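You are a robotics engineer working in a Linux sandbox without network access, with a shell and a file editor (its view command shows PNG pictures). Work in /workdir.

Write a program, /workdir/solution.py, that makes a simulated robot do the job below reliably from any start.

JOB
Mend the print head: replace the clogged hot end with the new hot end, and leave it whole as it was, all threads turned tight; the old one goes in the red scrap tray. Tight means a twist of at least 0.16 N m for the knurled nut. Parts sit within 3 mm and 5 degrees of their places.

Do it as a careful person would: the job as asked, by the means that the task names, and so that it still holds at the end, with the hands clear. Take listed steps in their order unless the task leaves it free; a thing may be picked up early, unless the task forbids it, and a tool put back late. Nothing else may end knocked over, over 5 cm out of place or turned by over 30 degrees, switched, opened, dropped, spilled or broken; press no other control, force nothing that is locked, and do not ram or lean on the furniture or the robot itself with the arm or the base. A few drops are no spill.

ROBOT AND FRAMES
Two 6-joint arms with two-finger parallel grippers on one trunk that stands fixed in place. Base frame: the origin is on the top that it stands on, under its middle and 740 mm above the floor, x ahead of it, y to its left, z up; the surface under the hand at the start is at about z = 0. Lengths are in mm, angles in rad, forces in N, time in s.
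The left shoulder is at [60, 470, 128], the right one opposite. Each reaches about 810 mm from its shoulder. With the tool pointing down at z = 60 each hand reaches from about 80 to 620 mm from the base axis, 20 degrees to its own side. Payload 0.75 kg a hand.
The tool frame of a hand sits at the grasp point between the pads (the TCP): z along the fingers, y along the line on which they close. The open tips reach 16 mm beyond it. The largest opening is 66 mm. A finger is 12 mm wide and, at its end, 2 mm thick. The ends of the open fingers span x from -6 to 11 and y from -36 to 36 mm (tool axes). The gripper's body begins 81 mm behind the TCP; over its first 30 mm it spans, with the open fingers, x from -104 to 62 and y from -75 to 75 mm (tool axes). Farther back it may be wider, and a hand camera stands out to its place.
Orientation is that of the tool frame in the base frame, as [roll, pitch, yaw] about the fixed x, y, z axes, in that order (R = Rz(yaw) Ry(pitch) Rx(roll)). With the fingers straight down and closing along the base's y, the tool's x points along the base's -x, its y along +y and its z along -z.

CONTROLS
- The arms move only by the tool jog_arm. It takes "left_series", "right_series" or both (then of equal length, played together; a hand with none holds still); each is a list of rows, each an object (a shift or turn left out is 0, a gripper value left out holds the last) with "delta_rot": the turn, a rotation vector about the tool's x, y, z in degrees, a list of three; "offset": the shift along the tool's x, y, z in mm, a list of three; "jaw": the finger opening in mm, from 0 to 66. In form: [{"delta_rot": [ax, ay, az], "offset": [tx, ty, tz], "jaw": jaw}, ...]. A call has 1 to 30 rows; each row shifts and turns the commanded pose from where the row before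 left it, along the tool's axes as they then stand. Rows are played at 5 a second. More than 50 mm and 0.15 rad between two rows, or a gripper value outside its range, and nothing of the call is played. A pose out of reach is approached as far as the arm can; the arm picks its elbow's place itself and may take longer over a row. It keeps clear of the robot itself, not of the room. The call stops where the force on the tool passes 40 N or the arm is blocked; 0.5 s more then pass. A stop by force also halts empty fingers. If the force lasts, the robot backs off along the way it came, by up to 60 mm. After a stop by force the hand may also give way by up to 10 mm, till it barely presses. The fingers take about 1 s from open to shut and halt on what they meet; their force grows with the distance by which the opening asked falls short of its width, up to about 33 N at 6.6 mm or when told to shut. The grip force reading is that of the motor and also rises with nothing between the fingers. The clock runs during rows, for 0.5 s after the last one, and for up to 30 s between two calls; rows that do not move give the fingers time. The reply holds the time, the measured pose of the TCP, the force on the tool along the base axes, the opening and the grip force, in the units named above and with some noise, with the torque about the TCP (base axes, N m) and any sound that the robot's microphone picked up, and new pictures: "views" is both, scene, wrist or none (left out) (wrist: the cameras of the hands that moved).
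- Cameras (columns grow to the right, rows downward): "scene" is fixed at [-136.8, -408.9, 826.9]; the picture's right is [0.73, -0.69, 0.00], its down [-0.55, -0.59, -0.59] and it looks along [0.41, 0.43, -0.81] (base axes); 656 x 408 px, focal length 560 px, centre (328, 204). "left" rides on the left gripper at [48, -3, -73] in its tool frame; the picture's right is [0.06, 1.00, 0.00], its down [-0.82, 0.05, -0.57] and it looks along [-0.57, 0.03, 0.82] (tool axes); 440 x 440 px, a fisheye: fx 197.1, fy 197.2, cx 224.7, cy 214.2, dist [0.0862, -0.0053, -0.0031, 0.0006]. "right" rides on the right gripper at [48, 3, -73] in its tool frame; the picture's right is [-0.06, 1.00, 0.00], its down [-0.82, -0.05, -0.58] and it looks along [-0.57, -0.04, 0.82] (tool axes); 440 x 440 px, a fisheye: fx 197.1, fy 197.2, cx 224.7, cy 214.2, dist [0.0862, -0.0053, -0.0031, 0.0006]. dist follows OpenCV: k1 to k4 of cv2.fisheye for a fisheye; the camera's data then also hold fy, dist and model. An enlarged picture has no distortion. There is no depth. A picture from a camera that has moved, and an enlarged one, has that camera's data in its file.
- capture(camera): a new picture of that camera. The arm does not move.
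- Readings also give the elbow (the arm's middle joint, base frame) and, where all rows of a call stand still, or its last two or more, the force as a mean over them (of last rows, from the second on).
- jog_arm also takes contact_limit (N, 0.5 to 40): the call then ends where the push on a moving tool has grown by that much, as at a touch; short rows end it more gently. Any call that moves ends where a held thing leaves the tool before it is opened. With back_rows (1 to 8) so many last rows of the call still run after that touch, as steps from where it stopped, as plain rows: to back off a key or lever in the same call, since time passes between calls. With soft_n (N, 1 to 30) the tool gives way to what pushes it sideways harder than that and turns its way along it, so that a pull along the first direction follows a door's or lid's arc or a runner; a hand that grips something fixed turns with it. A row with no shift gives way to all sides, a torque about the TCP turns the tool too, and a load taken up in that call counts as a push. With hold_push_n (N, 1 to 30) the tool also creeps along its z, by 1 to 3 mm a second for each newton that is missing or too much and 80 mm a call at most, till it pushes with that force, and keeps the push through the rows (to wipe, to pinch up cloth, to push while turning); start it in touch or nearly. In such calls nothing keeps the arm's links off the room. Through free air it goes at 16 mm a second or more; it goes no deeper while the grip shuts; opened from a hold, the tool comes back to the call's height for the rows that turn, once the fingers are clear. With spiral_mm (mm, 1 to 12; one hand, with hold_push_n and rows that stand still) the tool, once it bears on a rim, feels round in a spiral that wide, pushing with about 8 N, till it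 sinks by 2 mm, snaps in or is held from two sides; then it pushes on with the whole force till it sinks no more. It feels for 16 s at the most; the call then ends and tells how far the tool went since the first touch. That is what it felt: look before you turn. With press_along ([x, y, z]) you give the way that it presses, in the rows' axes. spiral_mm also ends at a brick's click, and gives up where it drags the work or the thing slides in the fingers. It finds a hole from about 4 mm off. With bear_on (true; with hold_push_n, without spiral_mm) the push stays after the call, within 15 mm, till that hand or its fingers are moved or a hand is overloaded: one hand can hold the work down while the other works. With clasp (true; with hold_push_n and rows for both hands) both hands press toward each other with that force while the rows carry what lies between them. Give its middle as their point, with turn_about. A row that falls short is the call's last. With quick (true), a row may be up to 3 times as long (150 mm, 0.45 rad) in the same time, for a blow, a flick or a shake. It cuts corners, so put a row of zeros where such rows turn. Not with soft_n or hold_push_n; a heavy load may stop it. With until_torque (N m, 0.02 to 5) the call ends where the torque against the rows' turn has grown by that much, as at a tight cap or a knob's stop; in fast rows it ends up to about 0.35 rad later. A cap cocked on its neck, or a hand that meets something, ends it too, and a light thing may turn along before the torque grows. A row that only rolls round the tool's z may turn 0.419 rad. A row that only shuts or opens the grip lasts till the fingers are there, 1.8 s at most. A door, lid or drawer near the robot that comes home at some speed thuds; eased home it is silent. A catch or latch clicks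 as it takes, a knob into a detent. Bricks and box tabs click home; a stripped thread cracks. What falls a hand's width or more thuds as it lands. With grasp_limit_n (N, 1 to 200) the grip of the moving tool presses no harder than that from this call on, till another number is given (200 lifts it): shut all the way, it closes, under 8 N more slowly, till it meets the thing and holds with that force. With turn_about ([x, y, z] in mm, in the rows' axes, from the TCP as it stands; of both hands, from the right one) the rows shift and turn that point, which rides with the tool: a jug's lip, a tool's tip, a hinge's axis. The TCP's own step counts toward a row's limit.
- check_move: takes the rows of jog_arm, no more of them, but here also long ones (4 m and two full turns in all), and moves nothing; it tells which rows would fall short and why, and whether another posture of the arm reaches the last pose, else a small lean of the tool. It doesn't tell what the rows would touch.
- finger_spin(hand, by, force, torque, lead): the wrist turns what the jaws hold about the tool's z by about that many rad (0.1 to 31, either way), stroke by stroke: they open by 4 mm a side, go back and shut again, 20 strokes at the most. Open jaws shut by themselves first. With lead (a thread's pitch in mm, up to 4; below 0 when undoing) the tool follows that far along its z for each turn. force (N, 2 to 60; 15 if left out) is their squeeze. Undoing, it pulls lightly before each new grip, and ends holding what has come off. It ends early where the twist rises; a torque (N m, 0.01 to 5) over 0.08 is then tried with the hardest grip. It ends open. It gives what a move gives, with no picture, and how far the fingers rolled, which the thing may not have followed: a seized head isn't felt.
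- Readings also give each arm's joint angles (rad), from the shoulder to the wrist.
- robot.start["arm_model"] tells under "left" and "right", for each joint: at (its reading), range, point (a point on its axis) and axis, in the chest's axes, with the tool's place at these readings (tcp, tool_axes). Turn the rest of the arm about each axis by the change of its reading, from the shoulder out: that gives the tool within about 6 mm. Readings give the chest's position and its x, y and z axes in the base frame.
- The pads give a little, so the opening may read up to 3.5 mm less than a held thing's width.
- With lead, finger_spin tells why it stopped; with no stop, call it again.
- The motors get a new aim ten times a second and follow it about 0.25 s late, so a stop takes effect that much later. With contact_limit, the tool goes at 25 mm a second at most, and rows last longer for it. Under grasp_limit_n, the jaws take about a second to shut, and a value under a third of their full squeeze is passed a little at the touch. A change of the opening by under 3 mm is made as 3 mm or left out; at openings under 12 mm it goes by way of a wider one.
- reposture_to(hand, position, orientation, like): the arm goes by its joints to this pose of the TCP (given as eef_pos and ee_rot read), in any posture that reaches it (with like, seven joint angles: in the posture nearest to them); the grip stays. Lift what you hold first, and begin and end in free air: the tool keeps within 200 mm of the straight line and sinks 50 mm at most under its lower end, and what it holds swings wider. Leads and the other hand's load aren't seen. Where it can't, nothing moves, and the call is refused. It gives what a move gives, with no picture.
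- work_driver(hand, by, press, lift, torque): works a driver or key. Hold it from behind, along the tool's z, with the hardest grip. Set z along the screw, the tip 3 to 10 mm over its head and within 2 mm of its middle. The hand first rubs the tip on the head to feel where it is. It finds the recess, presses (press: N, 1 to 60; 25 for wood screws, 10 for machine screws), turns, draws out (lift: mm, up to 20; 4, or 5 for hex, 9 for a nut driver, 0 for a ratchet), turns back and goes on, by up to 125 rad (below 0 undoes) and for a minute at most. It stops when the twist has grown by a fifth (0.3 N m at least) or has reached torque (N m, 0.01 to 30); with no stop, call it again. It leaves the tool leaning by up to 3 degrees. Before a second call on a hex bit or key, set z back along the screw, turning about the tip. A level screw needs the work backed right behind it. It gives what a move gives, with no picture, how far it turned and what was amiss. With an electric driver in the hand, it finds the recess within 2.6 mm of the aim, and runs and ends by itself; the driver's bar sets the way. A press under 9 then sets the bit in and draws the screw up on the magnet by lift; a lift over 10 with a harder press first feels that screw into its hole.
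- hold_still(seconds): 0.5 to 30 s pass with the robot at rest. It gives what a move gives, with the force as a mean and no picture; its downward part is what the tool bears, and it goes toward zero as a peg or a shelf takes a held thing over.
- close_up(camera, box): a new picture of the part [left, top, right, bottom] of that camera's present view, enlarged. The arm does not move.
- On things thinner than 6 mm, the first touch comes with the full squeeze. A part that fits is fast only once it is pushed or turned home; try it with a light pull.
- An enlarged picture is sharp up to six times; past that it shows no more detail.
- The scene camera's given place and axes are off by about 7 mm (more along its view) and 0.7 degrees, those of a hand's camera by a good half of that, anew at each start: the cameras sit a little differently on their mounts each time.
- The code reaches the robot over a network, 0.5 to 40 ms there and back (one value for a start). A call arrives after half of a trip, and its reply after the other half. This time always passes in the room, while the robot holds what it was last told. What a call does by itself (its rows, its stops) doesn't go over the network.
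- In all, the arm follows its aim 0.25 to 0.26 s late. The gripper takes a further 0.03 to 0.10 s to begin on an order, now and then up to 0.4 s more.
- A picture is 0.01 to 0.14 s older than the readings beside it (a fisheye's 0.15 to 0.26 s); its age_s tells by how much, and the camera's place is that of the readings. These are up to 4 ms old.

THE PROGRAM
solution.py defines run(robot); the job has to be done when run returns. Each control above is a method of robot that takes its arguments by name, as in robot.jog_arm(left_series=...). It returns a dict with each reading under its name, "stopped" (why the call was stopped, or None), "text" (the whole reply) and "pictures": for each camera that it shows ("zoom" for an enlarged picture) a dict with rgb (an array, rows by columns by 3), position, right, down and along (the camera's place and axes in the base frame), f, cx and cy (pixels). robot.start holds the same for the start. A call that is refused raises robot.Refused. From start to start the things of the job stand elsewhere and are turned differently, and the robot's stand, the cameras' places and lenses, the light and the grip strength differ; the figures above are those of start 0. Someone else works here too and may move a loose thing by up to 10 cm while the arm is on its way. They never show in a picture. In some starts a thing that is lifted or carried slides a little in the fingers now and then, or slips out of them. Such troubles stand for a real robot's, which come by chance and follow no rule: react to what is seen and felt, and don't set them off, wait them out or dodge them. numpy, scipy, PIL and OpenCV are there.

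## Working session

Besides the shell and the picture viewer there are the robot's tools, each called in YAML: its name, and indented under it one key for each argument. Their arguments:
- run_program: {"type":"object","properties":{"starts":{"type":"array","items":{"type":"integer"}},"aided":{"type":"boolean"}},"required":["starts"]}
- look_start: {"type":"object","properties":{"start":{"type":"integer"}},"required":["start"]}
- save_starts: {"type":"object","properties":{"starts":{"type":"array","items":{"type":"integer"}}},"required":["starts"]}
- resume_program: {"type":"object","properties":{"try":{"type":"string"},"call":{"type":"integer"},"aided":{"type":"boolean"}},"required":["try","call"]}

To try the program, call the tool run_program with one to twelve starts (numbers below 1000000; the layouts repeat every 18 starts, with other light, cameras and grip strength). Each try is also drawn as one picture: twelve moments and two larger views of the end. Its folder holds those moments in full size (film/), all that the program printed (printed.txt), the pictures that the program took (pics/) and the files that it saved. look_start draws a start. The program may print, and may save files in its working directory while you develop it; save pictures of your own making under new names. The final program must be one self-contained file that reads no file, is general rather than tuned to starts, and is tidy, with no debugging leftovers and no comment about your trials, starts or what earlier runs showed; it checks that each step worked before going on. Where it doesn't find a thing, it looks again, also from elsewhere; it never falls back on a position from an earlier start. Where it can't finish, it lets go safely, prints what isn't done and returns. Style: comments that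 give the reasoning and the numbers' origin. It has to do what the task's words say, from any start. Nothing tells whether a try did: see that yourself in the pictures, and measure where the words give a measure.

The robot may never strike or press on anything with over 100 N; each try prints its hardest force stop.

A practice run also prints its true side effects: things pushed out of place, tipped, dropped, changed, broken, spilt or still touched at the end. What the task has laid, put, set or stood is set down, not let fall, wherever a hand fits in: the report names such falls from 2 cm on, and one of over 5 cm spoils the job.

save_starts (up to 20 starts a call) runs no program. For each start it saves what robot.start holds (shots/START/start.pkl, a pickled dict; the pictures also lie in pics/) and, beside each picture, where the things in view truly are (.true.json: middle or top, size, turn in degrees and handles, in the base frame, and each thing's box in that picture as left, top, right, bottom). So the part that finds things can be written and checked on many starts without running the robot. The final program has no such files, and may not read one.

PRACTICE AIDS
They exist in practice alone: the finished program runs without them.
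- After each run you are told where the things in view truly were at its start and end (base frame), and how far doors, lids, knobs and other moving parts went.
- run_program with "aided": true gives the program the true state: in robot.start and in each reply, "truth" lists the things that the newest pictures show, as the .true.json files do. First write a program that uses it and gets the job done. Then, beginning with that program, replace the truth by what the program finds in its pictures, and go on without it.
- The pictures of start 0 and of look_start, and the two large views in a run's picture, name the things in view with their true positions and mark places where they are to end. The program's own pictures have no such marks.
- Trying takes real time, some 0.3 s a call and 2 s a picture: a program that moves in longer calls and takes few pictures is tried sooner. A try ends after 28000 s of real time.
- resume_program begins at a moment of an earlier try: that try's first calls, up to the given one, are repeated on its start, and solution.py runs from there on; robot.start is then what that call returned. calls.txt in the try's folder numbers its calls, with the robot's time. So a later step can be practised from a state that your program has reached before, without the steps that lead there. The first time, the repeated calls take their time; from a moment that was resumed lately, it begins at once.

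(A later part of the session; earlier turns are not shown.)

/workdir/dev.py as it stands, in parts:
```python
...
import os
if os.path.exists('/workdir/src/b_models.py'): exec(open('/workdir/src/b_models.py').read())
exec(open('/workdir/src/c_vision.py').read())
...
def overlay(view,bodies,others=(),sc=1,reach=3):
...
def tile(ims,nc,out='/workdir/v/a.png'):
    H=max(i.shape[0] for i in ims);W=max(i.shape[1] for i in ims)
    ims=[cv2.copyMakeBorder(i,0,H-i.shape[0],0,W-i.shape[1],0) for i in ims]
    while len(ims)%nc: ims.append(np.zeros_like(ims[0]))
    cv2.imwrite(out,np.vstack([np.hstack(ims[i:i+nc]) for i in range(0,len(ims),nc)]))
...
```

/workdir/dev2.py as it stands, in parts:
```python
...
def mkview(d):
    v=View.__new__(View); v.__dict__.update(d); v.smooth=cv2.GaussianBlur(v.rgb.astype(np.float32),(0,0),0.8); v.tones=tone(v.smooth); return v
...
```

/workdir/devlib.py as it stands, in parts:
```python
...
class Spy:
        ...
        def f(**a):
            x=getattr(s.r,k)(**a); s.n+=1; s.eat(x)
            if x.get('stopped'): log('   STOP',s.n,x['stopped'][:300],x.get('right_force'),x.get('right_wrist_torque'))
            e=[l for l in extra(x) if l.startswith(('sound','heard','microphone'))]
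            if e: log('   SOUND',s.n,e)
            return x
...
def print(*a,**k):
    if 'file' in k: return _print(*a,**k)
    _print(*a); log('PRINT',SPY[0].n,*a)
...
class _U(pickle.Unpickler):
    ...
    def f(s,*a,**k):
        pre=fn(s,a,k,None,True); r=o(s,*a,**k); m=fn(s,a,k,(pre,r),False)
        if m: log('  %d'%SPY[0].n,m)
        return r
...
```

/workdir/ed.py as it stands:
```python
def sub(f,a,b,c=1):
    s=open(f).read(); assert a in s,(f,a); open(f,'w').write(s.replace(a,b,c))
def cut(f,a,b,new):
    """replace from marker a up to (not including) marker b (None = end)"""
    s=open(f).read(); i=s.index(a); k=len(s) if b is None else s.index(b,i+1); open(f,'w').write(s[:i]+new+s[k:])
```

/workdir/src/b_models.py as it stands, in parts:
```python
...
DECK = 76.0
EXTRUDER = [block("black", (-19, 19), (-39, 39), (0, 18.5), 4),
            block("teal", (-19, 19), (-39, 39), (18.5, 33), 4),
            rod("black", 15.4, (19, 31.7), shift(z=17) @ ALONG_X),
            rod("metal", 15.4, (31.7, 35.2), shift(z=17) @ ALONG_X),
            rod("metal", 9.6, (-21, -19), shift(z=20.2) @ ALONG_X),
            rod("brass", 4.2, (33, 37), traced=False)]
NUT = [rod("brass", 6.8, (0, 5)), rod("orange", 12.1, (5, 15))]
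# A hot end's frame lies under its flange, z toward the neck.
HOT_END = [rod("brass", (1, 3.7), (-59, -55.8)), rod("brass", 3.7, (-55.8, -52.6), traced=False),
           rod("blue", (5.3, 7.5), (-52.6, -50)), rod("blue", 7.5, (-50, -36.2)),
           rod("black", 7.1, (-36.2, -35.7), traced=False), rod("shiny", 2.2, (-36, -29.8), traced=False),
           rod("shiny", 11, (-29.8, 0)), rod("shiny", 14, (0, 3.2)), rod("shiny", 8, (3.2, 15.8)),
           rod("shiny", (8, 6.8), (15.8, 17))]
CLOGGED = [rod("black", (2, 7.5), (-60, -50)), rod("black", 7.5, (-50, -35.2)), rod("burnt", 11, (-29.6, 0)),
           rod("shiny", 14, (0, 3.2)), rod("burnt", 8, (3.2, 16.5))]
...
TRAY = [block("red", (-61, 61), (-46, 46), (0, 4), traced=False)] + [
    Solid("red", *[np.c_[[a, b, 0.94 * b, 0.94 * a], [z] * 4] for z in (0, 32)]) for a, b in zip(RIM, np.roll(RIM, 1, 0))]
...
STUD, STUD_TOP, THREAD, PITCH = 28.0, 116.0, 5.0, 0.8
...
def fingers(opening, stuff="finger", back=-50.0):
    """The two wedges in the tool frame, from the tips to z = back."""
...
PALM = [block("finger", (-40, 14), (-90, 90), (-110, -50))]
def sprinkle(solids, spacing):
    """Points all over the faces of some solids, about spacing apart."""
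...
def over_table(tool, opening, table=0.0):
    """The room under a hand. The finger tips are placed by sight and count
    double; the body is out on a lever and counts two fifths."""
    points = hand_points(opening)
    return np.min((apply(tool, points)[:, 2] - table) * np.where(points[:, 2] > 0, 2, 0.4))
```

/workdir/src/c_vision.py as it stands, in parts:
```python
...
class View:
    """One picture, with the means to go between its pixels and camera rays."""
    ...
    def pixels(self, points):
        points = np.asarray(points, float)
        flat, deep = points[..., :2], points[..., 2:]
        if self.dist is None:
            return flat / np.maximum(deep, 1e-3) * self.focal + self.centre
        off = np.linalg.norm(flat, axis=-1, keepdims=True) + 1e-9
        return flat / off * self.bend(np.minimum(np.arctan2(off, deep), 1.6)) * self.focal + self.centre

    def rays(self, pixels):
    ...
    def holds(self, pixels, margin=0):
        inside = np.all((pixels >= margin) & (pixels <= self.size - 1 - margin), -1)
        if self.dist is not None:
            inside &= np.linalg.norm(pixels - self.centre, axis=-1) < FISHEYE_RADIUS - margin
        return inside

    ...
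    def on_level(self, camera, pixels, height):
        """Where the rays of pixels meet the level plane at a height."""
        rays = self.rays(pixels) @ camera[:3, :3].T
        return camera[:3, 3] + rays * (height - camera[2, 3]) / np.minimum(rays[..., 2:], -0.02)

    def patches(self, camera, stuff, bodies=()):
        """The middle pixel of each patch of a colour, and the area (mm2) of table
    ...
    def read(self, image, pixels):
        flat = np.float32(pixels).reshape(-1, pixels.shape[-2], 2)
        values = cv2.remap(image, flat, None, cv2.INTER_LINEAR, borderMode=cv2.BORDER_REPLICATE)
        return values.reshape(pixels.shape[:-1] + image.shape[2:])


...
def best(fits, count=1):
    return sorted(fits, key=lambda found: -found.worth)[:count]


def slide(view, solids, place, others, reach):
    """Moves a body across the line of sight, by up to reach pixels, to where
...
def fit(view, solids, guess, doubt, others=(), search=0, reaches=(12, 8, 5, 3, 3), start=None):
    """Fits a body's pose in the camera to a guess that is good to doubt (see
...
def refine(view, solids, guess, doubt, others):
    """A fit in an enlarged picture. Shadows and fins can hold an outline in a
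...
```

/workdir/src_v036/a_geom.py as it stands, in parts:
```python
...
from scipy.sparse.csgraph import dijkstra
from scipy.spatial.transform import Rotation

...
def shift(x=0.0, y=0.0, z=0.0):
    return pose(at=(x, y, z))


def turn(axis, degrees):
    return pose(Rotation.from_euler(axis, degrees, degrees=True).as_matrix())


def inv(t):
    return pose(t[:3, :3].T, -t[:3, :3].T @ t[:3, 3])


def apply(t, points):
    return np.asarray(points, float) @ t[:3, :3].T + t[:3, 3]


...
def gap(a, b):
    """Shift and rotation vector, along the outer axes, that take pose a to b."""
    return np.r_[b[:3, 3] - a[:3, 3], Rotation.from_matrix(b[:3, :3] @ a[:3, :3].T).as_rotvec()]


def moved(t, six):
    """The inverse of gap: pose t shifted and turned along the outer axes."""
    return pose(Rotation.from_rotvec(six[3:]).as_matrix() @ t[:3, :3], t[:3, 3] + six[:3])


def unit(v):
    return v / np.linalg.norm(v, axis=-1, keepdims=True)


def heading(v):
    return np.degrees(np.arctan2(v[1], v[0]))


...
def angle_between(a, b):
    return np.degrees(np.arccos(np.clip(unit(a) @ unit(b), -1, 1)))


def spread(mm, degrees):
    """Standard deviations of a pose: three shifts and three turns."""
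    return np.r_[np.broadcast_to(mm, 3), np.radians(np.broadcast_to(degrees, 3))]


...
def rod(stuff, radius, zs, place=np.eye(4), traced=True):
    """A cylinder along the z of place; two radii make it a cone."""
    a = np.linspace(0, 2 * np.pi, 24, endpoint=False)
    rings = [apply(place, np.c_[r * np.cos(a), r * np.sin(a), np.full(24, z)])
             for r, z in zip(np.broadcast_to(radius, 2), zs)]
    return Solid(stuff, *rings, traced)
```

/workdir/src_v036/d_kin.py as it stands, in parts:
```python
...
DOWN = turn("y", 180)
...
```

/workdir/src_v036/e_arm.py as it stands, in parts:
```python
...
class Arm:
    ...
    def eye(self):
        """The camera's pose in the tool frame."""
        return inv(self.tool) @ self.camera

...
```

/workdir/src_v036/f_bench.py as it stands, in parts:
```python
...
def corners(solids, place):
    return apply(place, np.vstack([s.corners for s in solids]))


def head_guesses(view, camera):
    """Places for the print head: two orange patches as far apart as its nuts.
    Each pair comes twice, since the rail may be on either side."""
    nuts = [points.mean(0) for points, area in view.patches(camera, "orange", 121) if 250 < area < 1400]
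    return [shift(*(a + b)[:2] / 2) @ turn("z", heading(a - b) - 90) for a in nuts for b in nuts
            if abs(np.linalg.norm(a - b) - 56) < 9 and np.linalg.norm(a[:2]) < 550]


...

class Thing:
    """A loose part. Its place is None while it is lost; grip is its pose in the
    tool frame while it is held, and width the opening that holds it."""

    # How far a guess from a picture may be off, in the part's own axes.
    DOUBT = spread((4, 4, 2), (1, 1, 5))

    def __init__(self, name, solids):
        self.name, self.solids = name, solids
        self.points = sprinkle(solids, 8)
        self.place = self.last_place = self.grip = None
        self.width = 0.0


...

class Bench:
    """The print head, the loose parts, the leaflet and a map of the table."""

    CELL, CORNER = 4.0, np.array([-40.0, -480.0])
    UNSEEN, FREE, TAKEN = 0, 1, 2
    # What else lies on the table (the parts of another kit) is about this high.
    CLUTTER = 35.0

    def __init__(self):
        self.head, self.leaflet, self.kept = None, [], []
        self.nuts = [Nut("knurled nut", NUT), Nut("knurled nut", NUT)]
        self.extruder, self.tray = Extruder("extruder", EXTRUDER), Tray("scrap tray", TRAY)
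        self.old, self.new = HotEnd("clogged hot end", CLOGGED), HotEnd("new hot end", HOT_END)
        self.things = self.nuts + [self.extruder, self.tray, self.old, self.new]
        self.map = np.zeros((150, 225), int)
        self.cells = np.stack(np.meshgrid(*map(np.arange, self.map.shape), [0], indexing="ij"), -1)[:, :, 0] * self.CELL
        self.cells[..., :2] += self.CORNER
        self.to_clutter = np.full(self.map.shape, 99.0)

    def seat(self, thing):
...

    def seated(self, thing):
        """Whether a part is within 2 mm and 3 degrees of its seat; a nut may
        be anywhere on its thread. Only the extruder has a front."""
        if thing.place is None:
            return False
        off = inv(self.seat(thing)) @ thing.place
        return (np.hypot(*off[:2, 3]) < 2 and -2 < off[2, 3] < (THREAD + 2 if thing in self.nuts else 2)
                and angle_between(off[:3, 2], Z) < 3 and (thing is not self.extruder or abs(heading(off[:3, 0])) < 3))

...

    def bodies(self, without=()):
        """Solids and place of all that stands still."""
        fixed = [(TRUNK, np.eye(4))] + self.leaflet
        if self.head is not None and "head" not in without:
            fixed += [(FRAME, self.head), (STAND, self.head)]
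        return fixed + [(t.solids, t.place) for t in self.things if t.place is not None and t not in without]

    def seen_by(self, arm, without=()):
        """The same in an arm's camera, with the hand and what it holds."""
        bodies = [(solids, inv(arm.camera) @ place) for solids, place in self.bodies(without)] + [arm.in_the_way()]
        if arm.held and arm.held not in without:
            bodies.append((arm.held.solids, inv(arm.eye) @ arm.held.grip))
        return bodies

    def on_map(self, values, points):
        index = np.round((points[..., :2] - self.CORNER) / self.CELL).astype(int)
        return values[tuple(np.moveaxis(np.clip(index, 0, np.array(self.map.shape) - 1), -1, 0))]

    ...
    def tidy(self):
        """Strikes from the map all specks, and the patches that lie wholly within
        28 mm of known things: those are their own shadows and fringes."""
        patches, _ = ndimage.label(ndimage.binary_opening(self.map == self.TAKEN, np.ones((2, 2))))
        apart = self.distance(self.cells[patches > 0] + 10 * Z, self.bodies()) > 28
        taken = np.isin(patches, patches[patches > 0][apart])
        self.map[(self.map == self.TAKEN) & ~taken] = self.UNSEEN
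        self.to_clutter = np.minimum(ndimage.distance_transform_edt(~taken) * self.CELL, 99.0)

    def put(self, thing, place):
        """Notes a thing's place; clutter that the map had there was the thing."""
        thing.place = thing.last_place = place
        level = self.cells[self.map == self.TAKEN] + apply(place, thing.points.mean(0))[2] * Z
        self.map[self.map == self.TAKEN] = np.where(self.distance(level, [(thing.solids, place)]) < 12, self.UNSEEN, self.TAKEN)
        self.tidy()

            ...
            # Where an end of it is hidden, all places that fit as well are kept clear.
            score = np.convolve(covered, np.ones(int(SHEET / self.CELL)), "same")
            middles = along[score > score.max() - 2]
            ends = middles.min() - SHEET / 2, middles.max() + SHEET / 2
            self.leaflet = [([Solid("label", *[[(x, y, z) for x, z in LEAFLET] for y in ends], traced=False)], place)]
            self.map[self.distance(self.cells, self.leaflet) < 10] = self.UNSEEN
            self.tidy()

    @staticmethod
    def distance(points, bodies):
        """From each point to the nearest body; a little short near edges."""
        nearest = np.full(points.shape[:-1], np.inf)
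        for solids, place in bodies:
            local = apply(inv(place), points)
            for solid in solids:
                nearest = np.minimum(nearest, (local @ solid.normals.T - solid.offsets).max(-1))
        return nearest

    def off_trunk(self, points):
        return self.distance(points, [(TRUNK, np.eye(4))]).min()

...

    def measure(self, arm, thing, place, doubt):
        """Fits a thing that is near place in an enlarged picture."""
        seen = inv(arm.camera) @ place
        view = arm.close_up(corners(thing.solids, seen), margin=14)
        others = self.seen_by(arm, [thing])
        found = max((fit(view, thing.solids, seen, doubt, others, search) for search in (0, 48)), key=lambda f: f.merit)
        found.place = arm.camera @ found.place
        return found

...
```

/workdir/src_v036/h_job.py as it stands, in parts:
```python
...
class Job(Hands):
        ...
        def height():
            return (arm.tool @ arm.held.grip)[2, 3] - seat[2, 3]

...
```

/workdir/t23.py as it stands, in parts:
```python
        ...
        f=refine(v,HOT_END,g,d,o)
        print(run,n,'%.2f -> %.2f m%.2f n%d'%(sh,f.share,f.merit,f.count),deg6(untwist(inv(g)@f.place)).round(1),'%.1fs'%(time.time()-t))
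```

```bash
cd /workdir && mv src/h_job.py src/i_job.py && mv src/g_hands.py src/h_hands.py && mv src/f_bench.py src/g_bench.py && cat >> src/a_geom.py <<'E'


def distance(points, bodies):
    """From each point to the nearest body (a list of solids with its pose);
    a little short near edges, and below zero inside."""
    nearest = np.full(points.shape[:-1], np.inf)
    for solids, place in bodies:
        local = apply(inv(place), points)
        for solid in solids:
            nearest = np.minimum(nearest, (local @ solid.normals.T - solid.offsets).max(-1))
    return nearest
E
cat > src/f_parts.py <<'E'

# ---------------------------------------------------------------------------
# The loose parts: how they can lie, and how they can be gripped.
# ---------------------------------------------------------------------------

# The middle of the pads, in the tool frame.
PAD = np.array([3.0, 0.0, 9.0])


def slant(tool):
    """How many degrees a tool points away from straight down."""
    return angle_between(tool[:3, 2], -Z)


class Grasp:
    """A tool pose in a thing's frame, the thing's width there, the opening for
    the way in, and how much room (mm) it is worth to use a better one."""

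    def __init__(self, tool, width, opening, cost=0.0):
        self.tool, self.width, self.opening, self.cost = tool, width, opening, cost

    def cost_at(self, place):
        """A slanting hand has less reach and needs more room: 40 degrees cost 4 mm."""
        return self.cost + slant(place @ self.tool) ** 2 / 400


def pinches(frames, width, cost=0.0, back=0.0, pitches=range(0, 360, 10)):
    """Grasps that close along the y of some frames, with the pads' middle back mm
    short of them: turned about that line, with the camera on either side, and
    opened by 8 mm a side or, where there is less room, by 4.5."""
    return [Grasp(frame @ turn("y", pitch) @ turn("z", flip) @ shift(*-PAD) @ shift(z=-back), width, opening, cost + extra)
            for frame in frames for pitch in pitches for flip in (0, 180)
            for opening, extra in {round(width + 9): 2, min(66, round(width + 16)): 0}.items()]


class Thing:
    """A loose part. Its place is None while it is held or lost; grip is its pose
    in the tool frame while it is held, and width the opening that holds it."""

    # The turns in which it lies still, each with the count of quarter turns
    # that it is from the right way up.
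    RESTS = [(0, np.eye(4))]
    # Whether it is round about its z; how far (mm) a guess of its height may be off.
    ROUND, RISE = False, 2.5

    def __init__(self, name, solids, marks):
        """marks: the materials by which it is found, with their least areas (mm2)."""
        self.name, self.solids, self.marks = name, solids, marks
        self.points = sprinkle(solids, 8)
        self.middle = (self.points.min(0) + self.points.max(0)) / 2
        self.radius = np.linalg.norm(self.points - self.middle, axis=1).max()
        self.place = self.last_place = self.grip = None
        self.width = 0.0

    def lying(self, spot, azimuth, rest):
        """Its pose in a rest, with its middle over a spot."""
        turned = turn("z", azimuth) @ rest
        return spot @ shift(*-apply(turned, self.middle)[:2], -apply(turned, self.points)[:, 2].min()) @ turned

    def rest_at(self, place):
        return max(self.RESTS, key=lambda pair: pair[1][2, :3] @ place[2, :3])

    def flat(self, place):
        """A pose turned about its middle into the nearest rest, if that is within 12 degrees."""
        up, middle = place[:3, :3] @ self.rest_at(place)[1][2, :3], shift(*self.middle)
        if angle_between(up, Z) < 12:
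            return moved(place @ middle, np.r_[0, 0, 0, np.cross(up, Z)]) @ inv(middle)

    def doubt(self, place, tilt):
        """How far a guess may be off, in the part's own axes."""
        upright = np.abs(place[2, :3])
        turns = tilt + (6 - tilt) * upright
        return spread(4 + (self.RISE - 4) * upright, np.r_[turns[:2], 0.1] if self.ROUND else turns)

    def squared(self, grip):
        """A round thing's frame is turned so that the tool points along its x,
        which is down when it lies on its side."""
        return grip @ turn("z", heading(grip[2, :3])) if self.ROUND else grip

    @functools.cached_property
    def grasps(self):
        """All grasps at which the shut fingers meet the thing where they are meant to."""
        jaws = functools.lru_cache(None)(lambda width: fingers(width + 2) + PALM)
        return [g for g in self.pinches() if distance(self.points, [(jaws(g.width), g.tool)]).min() > -0.5]

    @functools.lru_cache(None)
    def laying(self, quarters):
        """The grasps from which it can be laid so many quarter turns from the right way up."""
        found = []
        for place in (self.lying(np.eye(4), 0, rest) for count, rest in self.RESTS if count == quarters):
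            for g in self.grasps:
                tool = place @ inv(self.squared(inv(g.tool)))
                if slant(tool) < 55 and over_table(tool, round(g.width + 14)) > 3.5:
                    found.append(Grasp(g.tool, g.width, g.opening, g.cost + slant(tool) ** 2 / 400))
        return found


class Nut(Thing):
    RESTS = [(0, np.eye(4)), (1, turn("y", 90)), (2, turn("y", 180))]
    ROUND, RISE = True, 1.0
    # The height over its seat from which it is free of its guide.
    FREE = THREAD + 2
    # It is held on the roll axis, with the finger tips just over the lower edge
    # of its knurl: they then pass over the tube coupler on the extruder.
    TO_SEAT = FROM_SEAT = [Grasp(shift(z=21.5) @ turn("z", way) @ DOWN, 24, 38) for way in range(0, 360, 30)]
    started = False

    def pinches(self):
        # The second kind keeps the tips off the table when it lies upside down.
        return [grasp for height, back, cost in ((10, 3, 0), (7.5, 6, 1))
                for grasp in pinches([shift(z=height) @ turn("z", way) for way in range(0, 360, 30)], 24, cost, back,
                                     range(0, 181, 10))]


class Extruder(Thing):
    RESTS = [(0, np.eye(4)), (1, turn("x", 90)), (1, turn("x", -90)), (2, turn("x", 180)), (2, turn("y", 90)), (2, turn("y", -90))]
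    FREE = STUD_TOP - DECK
    # It is too long for the jaws; across motor and wheel it is balanced. The
    # second grasp leaves the last joint near its end at the print head.
    TO_SEAT = FROM_SEAT = [Grasp(shift(7, 0, 34) @ turn("z", way) @ DOWN @ shift(-3.5), 55.5, 66, cost)
                           for way, cost in ((90, 0), (-90, 1))]

    def pinches(self):
        """Across motor and wheel, across an end, or between top and bottom beside the coupler."""
        return (pinches([shift(7, 0, 20) @ turn("z", 90)], 55.5, 0, 4)
                + pinches([shift(0, y, 18) @ turn("z", 90) for y in (27, -27)], 38, 4)
                + pinches([shift(0, y, 16.5) @ turn("x", 90) for y in (21, -21)], 33, 2))


def neck_grasp(way, opening, cost=0.0):
    """From the side, 16 degrees toward the nozzle and with the camera on that
    side: the hand is then nearly upright over a lying hot end, and its camera
    clears the table when the hot end stands in the carriage."""
    return Grasp(shift(z=12.3) @ turn("z", way) @ turn("y", 106) @ shift(*-PAD), 15.5, opening, cost)


class HotEnd(Thing):
    # It lies on the rims of its flange and its last fin.
    RESTS = [(0, turn("y", 84.2))]
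    ROUND, FREE = True, 59.0
    TO_SEAT = [neck_grasp(way, opening, abs(way) / 15 + (34 - opening) / 4) for way in (0, 15, -15) for opening in (34, 25)]
    FROM_SEAT = [neck_grasp(90, 30)]

    def pinches(self):
        """Round the middle of the fins, their lower end, the sock or the neck."""
        return [grasp for along, width, cost, back in ((-14, 21.5, 0, 0), (-23, 21.5, 1, 0), (-43, 14.5, 4, 1.5), (12.3, 15.5, 3, 0))
                for grasp in pinches([shift(z=along) @ turn("z", way) for way in range(-39, 40, 13)], width, cost, back,
                                     range(50, 131, 8))]
E
python3 - <<'E'
exec(open('/workdir/ed.py').read())
p='/workdir/src/g_bench.py'
cut(p,'class Thing:','class Bench:','')
sub(p,'''    nuts = [points.mean(0) for points, area in view.patches(camera, "orange", 121) if 250 < area < 1400]
''','''    scale = (1 - 121 / camera[2, 3]) ** 2
    nuts = [view.on_level(camera, pixel, 121) for pixel, area in view.patches(camera, "orange") if 250 < area * scale < 1400]
''')
cut(p,'        self.nuts = [Nut(','        self.things =','''        self.nuts = [Nut("knurled nut", NUT, {"orange": 120}) for _ in range(2)]
        self.extruder = Extruder("extruder", EXTRUDER, {"teal": 150, "black": 700})
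        self.old, self.new = HotEnd("clogged hot end", CLOGGED, {"black": 350}), HotEnd("new hot end", HOT_END, {"blue": 60})
        self.tray = Thing("scrap tray", TRAY, {"red": 3000})
''')
sub(p,'''        self.to_clutter = np.full(self.map.shape, 99.0)
''','''        # How far each cell is from clutter: now, and as it was at the outset.
        self.to_clutter = self.to_kit = np.full(self.map.shape, 99.0)
''')
cut(p,'    def seated(self, thing):','    def bodies(','''    def height(self, thing, place):
        """How high over its seat a part is at a place; None unless it is in its
        guide, within 2 mm and 3 degrees. Only the extruder has a front."""
        if place is not None and thing is not self.tray:
            off = inv(self.seat(thing)) @ place
            if (np.hypot(*off[:2, 3]) < 2 and -3 < off[2, 3] < thing.FREE + 3 and angle_between(off[:3, 2], Z) < 3
                    and (thing.ROUND or abs(heading(off[:3, 0])) < 3)):
                return off[2, 3]

    def guided(self, thing):
        return self.height(thing, thing.place) is not None

    def seated(self, thing):
        return self.guided(thing) and self.height(thing, thing.place) < 2

''')
cut(p,'    @staticmethod','    def off_trunk','')
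s=open(p).read().replace('self.distance(','distance(').replace('apply(place, thing.points.mean(0))','apply(place, thing.middle)'); open(p,'w').write(s)
cut(p,'    def measure(self',None,'''    def seen_in_guide(self, arm, thing):
        """Whether an enlarged picture shows a part in its guide; if so, that is
        noted. One camera tells its height to about 2.5 mm."""
        seat = self.seat(thing)
        heights = [inv(arm.camera) @ seat @ shift(z=height) for height in np.arange(0, min(thing.FREE, 40) + 1, 5)]
        view = arm.close_up(corners(thing.solids, heights[0]), margin=30)
        others = self.seen_by(arm, [thing])
        found = max((fit(view, thing.solids, seen, spread((0.5, 0.5, 3), 0.3), others, reaches=(8, 5, 3, 3)) for seen in heights),
                    key=lambda f: f.merit)
        off = (inv(seat) @ arm.camera @ found.place)[:3, 3]
        if found.share < 0.6 or np.hypot(*off[:2]) > 2 or off[2] < -3:
            return False
        thing.place = thing.last_place = seat @ shift(z=off[2] * (off[2] > 2.5))
        return True

    def measure(self, arm, thing, place):
        """Fits a thing that is near place in an enlarged picture, and in a second
        one if it was far off the first one's middle. It lies flat, unless a
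        leaning pose fits clearly better."""
        others = self.seen_by(arm, [thing])
        for _ in range(2):
            view = arm.close_up(corners(thing.solids, inv(arm.camera) @ place), margin=14)
            fits = [(weight, refine(view, thing.solids, inv(arm.camera) @ guess, thing.doubt(guess, tilt), others))
                    for weight, guess, tilt in ((1.0, thing.flat(place), 0.5), (0.88, place, 5)) if guess is not None]
            found = max(fits, key=lambda pair: pair[0] * pair[1].merit)[1]
            found.place, before = arm.camera @ found.place, place
            place = found.place
            if found.share < 0.4 or np.linalg.norm(gap(before, place)[:3]) < 8:
                break
        return found

    def supported(self, thing, place):
        """Whether a thing at a place would neither float nor sink in, give or take 8 mm."""
        points = apply(place, thing.points)
        return abs(min(points[:, 2].min(), distance(points, self.bodies([thing])).min())) < 8

    def confirm(self, arm, thing, place, share=0.55):
        """Whether a thing is seen at about a place; if so, that is noted."""
        found = self.measure(arm, thing, place)
        if found.share < share or found.count < 30 or not self.supported(thing, found.place):
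            return False
        self.put(thing, found.place)
        return True

    def leads(self, camera, view, thing, others):
        """Up to six patches of a thing's colours, the nearest to its last place
        first, as pixel and material. The other kit's parts are passed over."""
        near, found = (self.head if thing.last_place is None else thing.last_place)[:3, 3], []
        for stuff, least in thing.marks.items():
            for pixel, area in view.patches(camera, stuff, others):
                point = view.on_level(camera, pixel, 12)
                if (area > least and point[0] > -90 and np.linalg.norm(point) < 600 and self.on_map(self.to_kit, point) > 0
                        and distance(point, self.leaflet) > -5):
                    found.append((np.linalg.norm(point - near), pixel, stuff))
        return [lead[1:] for lead in sorted(found, key=lambda lead: lead[0])[:6]]

    def guesses(self, camera, view, thing, pixel, stuff):
        """For each rest, on each top that a pixel's ray may end on (the table, the
        tray's floor, the plate, the deck, the extruder): the poses, 15 degrees
        apart, that put a thing's material there."""
        mark, bodies = np.mean([s.middle for s in thing.solids if s.stuff == stuff], 0), self.bodies([thing])
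        for level in (0, 4, 12, DECK, DECK + 33):
            point = view.on_level(camera, pixel, level + 12)
            if level and not (distance(point - 14 * Z, bodies) < 3 and distance(point - 6 * Z, bodies) > 0):
                continue
            for _, rest in thing.RESTS:
                azimuths = [0] if thing.ROUND and abs(rest[2, 2]) > 0.9 else range(0, 360, 15)
                places = [thing.lying(shift(z=level), azimuth, rest) for azimuth in azimuths]
                yield [shift(*view.on_level(camera, pixel, apply(p, mark)[2]) - apply(p, mark)) @ p for p in places]

    def spot(self, arm, view, thing):
        """Searches a whole picture for a thing, however it lies, and notes its place
        if it is there. An enlarged picture decides among the likeliest poses."""
        camera, others, groups = arm.camera, self.seen_by(arm, [thing]), []

        def fitted(picture, seen, search=0):
            return fit(picture, thing.solids, seen, thing.doubt(camera @ seen, 4), others, search, (8, 5, 3, 3))

        for lead in self.leads(camera, view, thing, others):
            fits = [fitted(view, start.place) for places in self.guesses(camera, view, thing, *lead)
                    for start in best((slide(view, thing.solids, inv(camera) @ p, others, 0.4 * thing.radius) for p in places), 2)]
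            groups.append(best((f for f in fits if f.share > 0.45 and self.supported(thing, camera @ f.place)), 6))
        for fits in sorted(filter(None, groups), key=lambda fits: -fits[0].worth)[:3]:
            zoom = arm.close_up(corners(thing.solids, fits[0].place), margin=14)
            found = best(fitted(zoom, f.place, 18) for f in fits)[0]
            if self.confirm(arm, thing, camera @ found.place, 0.65):
                return True
        return False
''')
E
cat > t24.py <<'E'
# offline test of spot / seen_in_guide on the injected drops (run 037)
import pickle
exec(open('dev2.py').read())
class _U(pickle.Unpickler):
    def persistent_load(s,n): return None if n=='robot' else globals().get(n,Thing)
class FakeArm:
    def __init__(s,cam,way,view,zooms): s.camera=cam; s.way=way; s.view=view; s.zooms=zooms; s.held=None; s.far=0
    def in_the_way(s): return s.way
    def close_up(s,points,margin=8):
        for z in s.zooms:
            if z.holds(z.pixels(points.mean(0)),0.3*z.size.min()): return z
        s.far+=1
        # no true close-up there: blow up the whole picture
        c=points.mean(0); R=Rotation.align_vectors([c,[0,1,0]],[[0,0,1],[0,1,0]],[1e3,1])[0].as_matrix()
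        v=View.__new__(View); v.size=np.array([440,440]); v.dist=None; v.centre=np.array([219.5,219.5]); r=np.linalg.norm(points-c,axis=1).max()+15
        v.focal=np.ones(2)*220*np.linalg.norm(c)/r; v.centre=v.centre-v.focal*c[:2]/c[2]
        px=np.stack(np.meshgrid(np.arange(440),np.arange(440)),-1); v.rgb=s.view.read(s.view.rgb,s.view.pixels(v.rays(px)))
        return mkview(v.__dict__)
def load(s):
    for i,old,views in _U(open('runs/037_start%d/drops.pkl'%s,'rb')).load():
        b=Bench(); b.head,b.leaflet,b.map,b.to_clutter=old.head,old.leaflet,old.map,old.to_clutter; b.to_kit=old.to_clutter
        for t,o in zip(b.things,old.things): t.place,t.last_place=o.place,o.last_place
        yield b,b.things[i],views
if __name__=='__main__':
  for s in map(int,sys.argv[1].split(',')):
    for k,(b,t,views) in enumerate(load(s)):
        if len(sys.argv)>2 and str(k) not in sys.argv[2]: continue
        out=[]; last=t.last_place
        for vi,(side,cam,way,vd,zs,T) in enumerate(views):
            v=mkview(vd); arm=FakeArm(cam,way,v,[mkview(z[2]) for z in zs]); t.place=None; t.last_place=last; t0=time.time(); M=[]
            om=Bench.measure
            def mm(self,*a): f=om(self,*a); M.append(f.share); return f
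            b.measure=lambda *a:mm(b,*a)
            g=vi==0 and b.seen_in_guide(arm,t); ok=g or b.spot(arm,v,t)
            if ok:
                c=apply(t.place,t.middle); q=min(zs,key=lambda z:np.linalg.norm(z[1]-c),default=None)
                out.append('%s%s e%.0f t%.0f/%s'%('G' if g else '',' '.join('%.2f'%m for m in M),np.linalg.norm(q[1]-c) if q else -1,angle_between(t.place[:3,2],Z),q and q[0]['tilt']))
            else: out.append('NO(%d) %s'%(len(zs),' '.join('%.2f'%m for m in M)))
            out[-1]+=' %.0fs'%(time.time()-t0)
        print(s,k,t.name[:7],' | '.join(out),flush=True)
E
sed -i 's/^from scipy.spatial.transform import Rotation/&/' src/a_geom.py
mkdir -p hold && mv src/h_hands.py src/i_job.py hold/ && (python3 t24.py 18,20,22,24 > v/o1.txt 2>&1 & python3 t24.py 27,29,31,35 > v/o2.txt 2>&1; wait); mv hold/* src/; cat v/o1.txt v/o2.txt | cut -c1-190
```

```text
18 0 knurled 0.89 e3 t180/180 1s | NO(2) 0.03 2s | NO(2) 0.97 1s | NO(2)  0s
18 1 knurled G e1 t0/0 0s | 1.00 e5 t0/0 1s | NO(2) 0.97 1s | NO(2)  0s
18 2 extrude 0.85 e9 t0/0 9s | 0.87 e10 t1/0 6s | 0.97 e9 t0/0 6s | 0.95 e9 t0/0 8s
18 3 clogged G e1 t0/0 0s | NO(1) 0.07 6s | NO(1) 0.19 5s | NO(1)  1s
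18 4 new hot G e148 t0/84 0s | NO(1)  0s | NO(1)  1s | NO(1)  0s
20 0 knurled 0.93 e9 t55/0 1s | 1.00 e7 t0/0 1s | 0.97 e9 t90/0 1s | 0.98 e7 t0/0 2s
20 1 knurled G e1 t0/0 0s | 1.00 e7 t0/0 1s | 0.94 e4 t89/0 1s | 1.00 e10 t63/0 2s
20 2 extrude 0.82 e7 t0/0 8s | 0.88 e7 t0/0 9s | NO(1) 0.17 0.00 17s | NO(1) 0.28 0.34 0.17 20s
20 3 clogged NO(1) 0.63 0.17 10s | NO(1) 0.59 0.06 0.11 12s | NO(1) 0.45 5s | 0.65 e7 t84/84 5s
20 4 new hot 0.82 e12 t84/84 3s | NO(1) 0.18 4s | 0.83 e9 t84/84 2s | NO(1) 0.38 5s
22 0 knurled 0.98 e1 t13/0 1s | 1.00 e1 t9/0 2s | NO(2) 0.02 3s | NO(2) 0.00 4s
22 1 knurled G e1 t0/0 0s | 1.00 e1 t9/0 3s | 1.00 e5 t0/0 1s | NO(2) 0.00 4s
22 2 extrude G e1 t0/0 1s | 0.88 e1 t0/0 25s | 0.92 e1 t0/0 14s | NO(1) 0.72 0.63 0.89 22s
22 3 new hot 0.94 e2 t84/84 1s | 0.89 e3 t84/84 3s | NO(1)  0s | 0.82 e3 t84/84 3s
24 0 knurled 0.96 e1 t0/0 1s | 1.00 e1 t0/0 1s | 1.00 e1 t0/0 1s | 0.99 e1 t0/0 1s
24 1 knurled 1.00 e1 t0/0 1s | 0.00 1.00 e7 t0/0 4s | 0.99 e1 t0/0 1s
24 2 extrude NO(1) 0.10 10s | NO(1) 0.32 0.26 0.00 22s | NO(1) 0.00 8s | NO(1)  3s
24 3 clogged G e1 t0/0 0s | NO(1)  4s | NO(1) 0.00 0.06 11s | NO(1) 0.18 7s
24 4 new hot G e175 t0/84 0s | 0.87 e9 t84/84 1s | 0.88 e10 t85/84 1s
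27 0 knurled 0.85 e2 t90/90 1s | 0.85 e2 t89/90 2s | NO(2) 0.00 2s | NO(2)  0s
27 1 knurled 1.00 e2 t180/180 1s | NO(2) 0.00 3s | NO(2) 0.95 1s | NO(2) 0.00 4s
27 2 extrude 0.91 e2 t90/90 8s | 0.90 e2 t90/90 11s | 0.90 e3 t90/90 5s | 0.90 e2 t90/90 14s
27 3 clogged G e1 t0/0 0s | NO(1)  3s | NO(1)  2s | NO(1)  3s
27 4 new hot NO(1) 0.34 4s | 0.80 e3 t84/84 3s | NO(1)  0s | NO(1)  0s
29 0 knurled NO(2) 0.00 0.00 0.00 10s | 0.87 e3 t180/180 1s | NO(2) 0.00 4s
29 1 knurled NO(2) 0.00 0.00 0.01 9s | 1.00 e1 t0/0 1s | 0.01 1.00 e2 t0/0 4s
29 2 extrude 0.83 e5 t180/173 10s | 0.87 e4 t172/173 14s | 0.94 e4 t172/173 8s | NO(1) 0.59 0.00 13s
29 3 clogged G e1 t0/0 0s | NO(1) 0.05 0.09 9s | NO(1) 0.00 5s | NO(1) 0.26 0.13 12s
29 4 new hot NO(1)  1s | NO(1)  0s | NO(1)  0s | NO(1)  0s
31 0 knurled 0.87 e9 t34/90 1s | 0.69 e6 t90/90 2s | NO(2) 1.00 1s | 0.90 e8 t26/90 1s
31 1 knurled 0.99 e1 t0/0 2s | 1.00 e1 t0/0 2s | 0.97 e1 t0/0 1s | 0.96 e1 t0/0 2s
31 2 extrude NO(1) 0.36 9s | NO(1) 0.89 6s | NO(1) 0.23 9s | NO(1)  6s
31 3 clogged G e1 t0/0 0s | NO(1) 0.11 0.05 9s | NO(1) 0.05 4s | NO(1) 0.00 0.00 10s
31 4 new hot 0.85 e8 t84/84 1s | NO(1)  0s | 0.80 e9 t84/84 3s | NO(1)  0s
35 0 knurled 0.92 e2 t0/0 1s | 0.96 e1 t0/0 1s | 1.00 e1 t0/0 2s | 1.00 e2 t0/0 2s
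35 1 knurled 0.98 e7 t71/0 1s | 1.00 e1 t0/0 2s | 1.00 e2 t0/0 3s
35 2 extrude NO(1) 0.14 10s | NO(1) 0.00 11s | NO(1) 0.00 11s | NO(1) 0.23 0.00 0.00 19s
35 3 clogged G e1 t0/0 0s | NO(1) 0.00 9s | NO(1)  2s | NO(1)  3s
35 4 new hot 0.89 e3 t84/84 1s | 0.86 e3 t84/84 1s | 0.82 e3 t84/84 3s | 0.86 e5 t84/84 2s
```

```bash
cd /workdir && cat > t25.py <<'E'
# overlays of spot's last measure: t25.py s:k:view ...
exec(open('t24.py').read().replace("__name__=='__main__'","False"))
ims=[]
for a in sys.argv[1:]:
    s,k,vi=map(int,a.split(':')); b,t,views=list(load(s))[k]; side,cam,way,vd,zs,T=views[vi]
    v=mkview(vd); arm=FakeArm(cam,way,v,[mkview(z[2]) for z in zs]); t.place=None; R=[]
    def mm(arm,t,p):
        f=Bench.measure(b,arm,t,p); R.append((f,p)); return f
    b.measure=mm; ok=b.spot(arm,v,t)
    if R:
        f,p=R[0]; seen=inv(cam)@f.place; z=arm.close_up(corners(t.solids,inv(cam)@p)); im=overlay(z,[(t.solids,seen)],b.seen_by(arm,[t]))
        P=apply(f.place,t.points); print(a,ok,'%.2f m%.2f n%d'%(f.share,f.merit,f.count),'tilt %.0f->%.0f'%(angle_between(p[:3,2],Z),angle_between(f.place[:3,2],Z)),'low %.1f'%P[:,2].min(),'near %.1f'%distance(P,b.bodies([t])).min())
    else: im=v.rgb[...,::-1]
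    k=400/max(im.shape); im=cv2.resize(im,None,fx=k,fy=k,interpolation=cv2.INTER_AREA); cv2.putText(im,a,(5,20),0,.6,(0,255,255),2); ims.append(im)
tile(ims,4)
E
sed -i 's/glob.glob(.\/workdir\/src\/\[d-z\]_\*.py.)/glob.glob("\/workdir\/src\/[d-"+os.environ.get("UPTO","z")+"]_*.py")/' dev.py; UPTO=g python3 t25.py 20:0:0 20:0:2 22:0:0 31:0:0 35:1:0 18:0:2 31:2:1 20:3:0
```

```text
20:0:0 True 0.93 m0.64 n60 tilt 63->55 low 4.2 near 22.6
20:0:2 True 0.97 m0.78 n42 tilt 88->90 low 0.2 near 21.5
22:0:0 True 0.98 m0.72 n50 tilt 3->13 low -1.7 near 19.1
31:0:0 True 0.87 m0.68 n62 tilt 26->34 low -3.1 near 15.6
35:1:0 True 0.98 m0.58 n48 tilt 77->71 low 2.2 near 9.9
18:0:2 False 0.97 m0.75 n29 tilt 1->0 low 11.8 near -0.4
31:2:1 False 0.89 m0.67 n129 tilt 1->1 low -0.7 near -9.0
20:3:0 False 0.63 m0.46 n99 tilt 84->84 low 1.1 near -0.4
```

View /workdir/v/a.png

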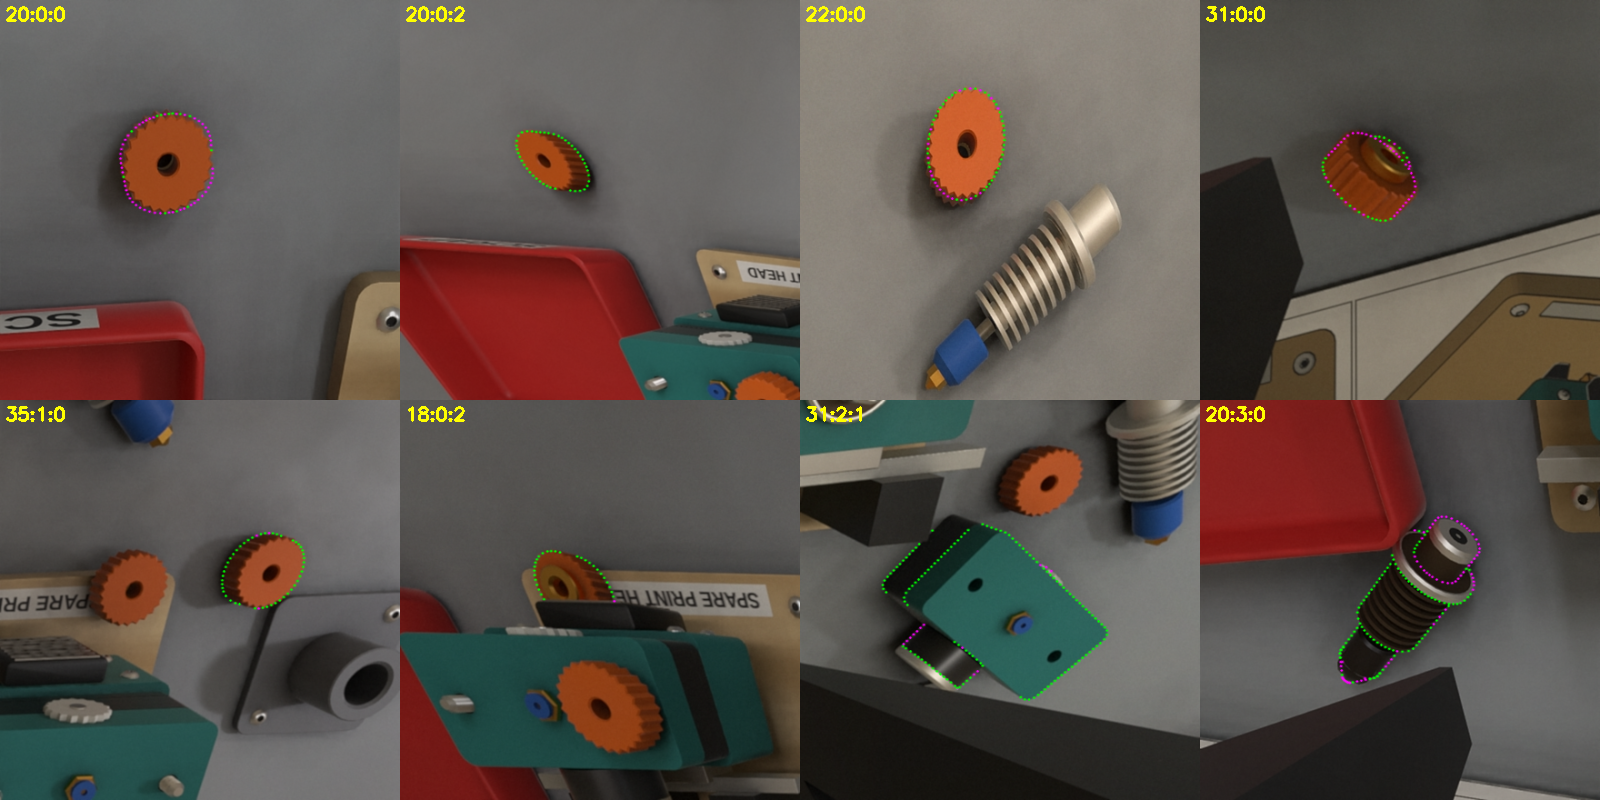

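```bash
cd /workdir && python3 - <<'E'
exec(open('/workdir/ed.py').read())
p='/workdir/src/b_models.py'
sub(p,'''NUT = [rod("brass", 6.8, (0, 5)), rod("orange", 12.1, (5, 15))]''','''# A nut's outline alone would fit it tilted either way; its hole tells which.
NUT = [rod("brass", 6.8, (0.1, 5)), rod("orange", 12.1, (5, 14.9)), rod("burnt", 2.7, (0, 0.1)), rod("burnt", 2.7, (14.9, 15))]''')
cut(p,'CLOGGED =','RIM =','''CLOGGED = [rod("black", (2, 7), (-59, -51)), rod("black", 7, (-51, -36)), rod("burnt", 11, (-29.8, 0)),
           rod("shiny", 14, (0, 3)), rod("burnt", 12.5, (3, 3.3)), rod("burnt", 8, (3.3, 14)), rod("shiny", (8, 7), (14, 17))]
''')
p='/workdir/src/f_parts.py'
cut(p,'    def flat(self','    def doubt(','''    def flat(self, place):
        """A pose turned about its middle into the nearest rest."""
        up, middle = place[:3, :3] @ self.rest_at(place)[1][2, :3], shift(*self.middle)
        swing = unit(np.cross(up, Z) + 1e-9) * np.radians(angle_between(up, Z))
        return moved(place @ middle, np.r_[0, 0, 0, swing]) @ inv(middle)

''')
sub(p,'''    # Whether it is round about its z; how far (mm) a guess of its height may be off.
    ROUND, RISE = False, 2.5''','''    # Whether it is round about its z; how far (mm) a guess of its height may be
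    # off, and how far (degrees) one of its tilt, where it leans on something.
    ROUND, RISE, LEAN = False, 2.5, 5''')
sub(p,"    ROUND, RISE = True, 1.0\n","    # It is too small for its distance and tilt to be seen well, and seldom leans.\n    ROUND, RISE, LEAN = True, 1.0, 0.5\n")
p='/workdir/src/g_bench.py'
sub(p,'''                    for weight, guess, tilt in ((1.0, thing.flat(place), 0.5), (0.88, place, 5)) if guess is not None]''',
'''                    for tilt, (weight, guess) in {thing.LEAN: (0.88, place), 0.5: (1.0, thing.flat(place))}.items()]''')
sub(p,"thing.doubt(camera @ seen, 4)","thing.doubt(camera @ seen, thing.LEAN)")
cut(p,'        points = apply(place, thing.points)\n        return abs(','    def confirm','''        points, bodies = apply(place, thing.points), self.bodies([thing])
        return (-8 < points[:, 2].min() and min(points[:, 2].min(), distance(points, bodies).min()) < 8
                and distance(apply(place, thing.middle), bodies) > 0)

''')
E
export UPTO=g; (python3 t24.py 18,20,22,24 01 > v/o1.txt 2>&1 & python3 t24.py 27,29,31,35 01 > v/o2.txt 2>&1; wait); cat v/o1.txt v/o2.txt | cut -c1-190; python3 t24.py 20 3; python3 t24.py 18 3;  python3 t25.py 20:3:0 20:3:1 18:0:2 27:1:2 29:2:0 22:2:3 20:2:2 24:2:1
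```

```text
18 0 knurled 0.81 e3 t180/180 2s | NO(2) 0.10 2s | 0.76 e3 t0/180 2s | NO(2)  0s
18 1 knurled G e1 t0/0 0s | 0.92 e4 t0/0 2s | 0.74 e3 t0/180 2s | NO(2)  1s
20 0 knurled 0.88 e6 t0/0 1s | 1.00 e7 t0/0 1s | 0.84 e9 t90/0 1s | 0.97 e7 t0/0 1s
20 1 knurled G e5 t0/0 0s | 1.00 e8 t0/0 1s | 0.90 e5 t0/0 1s | 0.99 e7 t0/0 2s
22 0 knurled 0.86 e2 t0/0 1s | 0.71 e2 t0/0 3s | NO(2) 0.01 2s | NO(2) 0.00 3s
22 1 knurled G e0 t0/0 0s | 0.75 e2 t0/0 3s | 0.84 e4 t90/0 2s | NO(2) 0.01 3s
24 0 knurled 0.96 e1 t0/0 1s | 0.95 e1 t0/0 1s | 0.90 e1 t0/0 1s | 0.94 e1 t0/0 1s
24 1 knurled 0.95 e1 t0/0 2s | 0.00 1.00 e7 t0/0 3s | 0.95 e1 t0/0 1s
27 0 knurled 0.83 e2 t90/90 2s | 0.71 e2 t90/90 2s | NO(2) 0.00 2s | NO(2)  1s
27 1 knurled 0.99 e2 t180/180 1s | NO(2) 0.00 2s | NO(2) 0.83 1s | NO(2) 0.00 3s
29 0 knurled NO(2) 0.00 0.00 0.00 8s | 0.78 e3 t180/180 2s | NO(2) 0.00 3s
29 1 knurled NO(2) 0.00 0.00 0.00 8s | 0.96 e1 t0/0 2s | 0.00 1.00 e2 t0/0 4s
31 0 knurled 0.77 e7 t90/90 2s | 0.65 e7 t90/90 2s | 0.82 e7 t90/90 2s | 0.81 e7 t90/90 2s
31 1 knurled 0.99 e2 t0/0 2s | 0.95 e1 t0/0 2s | 0.93 e1 t0/0 1s | 0.98 e1 t0/0 1s
35 0 knurled 0.91 e2 t0/0 2s | 0.97 e1 t0/0 2s | 0.99 e1 t0/0 3s | 0.00 0.96 e2 t0/0 5s
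35 1 knurled 0.95 e1 t0/0 2s | 0.98 e1 t0/0 3s | 0.97 e2 t0/0 3s
20 3 clogged 0.75 e7 t85/84 6s | 0.71 e7 t84/84 6s | 0.86 e7 t84/84 4s | 0.78 e7 t84/84 6s
18 3 clogged G e0 t0/0 0s | NO(1) 0.18 5s | NO(1)  1s | NO(1)  2s
20:3:0 True 0.75 m0.58 n129 tilt 84->85 low -0.4 near -0.7
20:3:1 True 0.71 m0.53 n106 tilt 84->84 low 0.8 near -0.5
18:0:2 True 0.76 m0.57 n31 tilt 0->0 low 11.8 near -0.4
27:1:2 False 0.83 m0.65 n28 tilt 90->90 low 0.2 near 31.5
29:2:0 True 0.83 m0.52 n104 tilt 172->180 low -0.1 near -6.3
22:2:3 False 0.72 m0.64 n29 tilt 178->180 low 7.2 near -6.2
20:2:2 False 0.17 m0.05 n33 tilt 0->0 low -0.6 near 20.2
24:2:1 False 0.34 m0.22 n48 tilt 94->98 low -1.6 near 20.6
```

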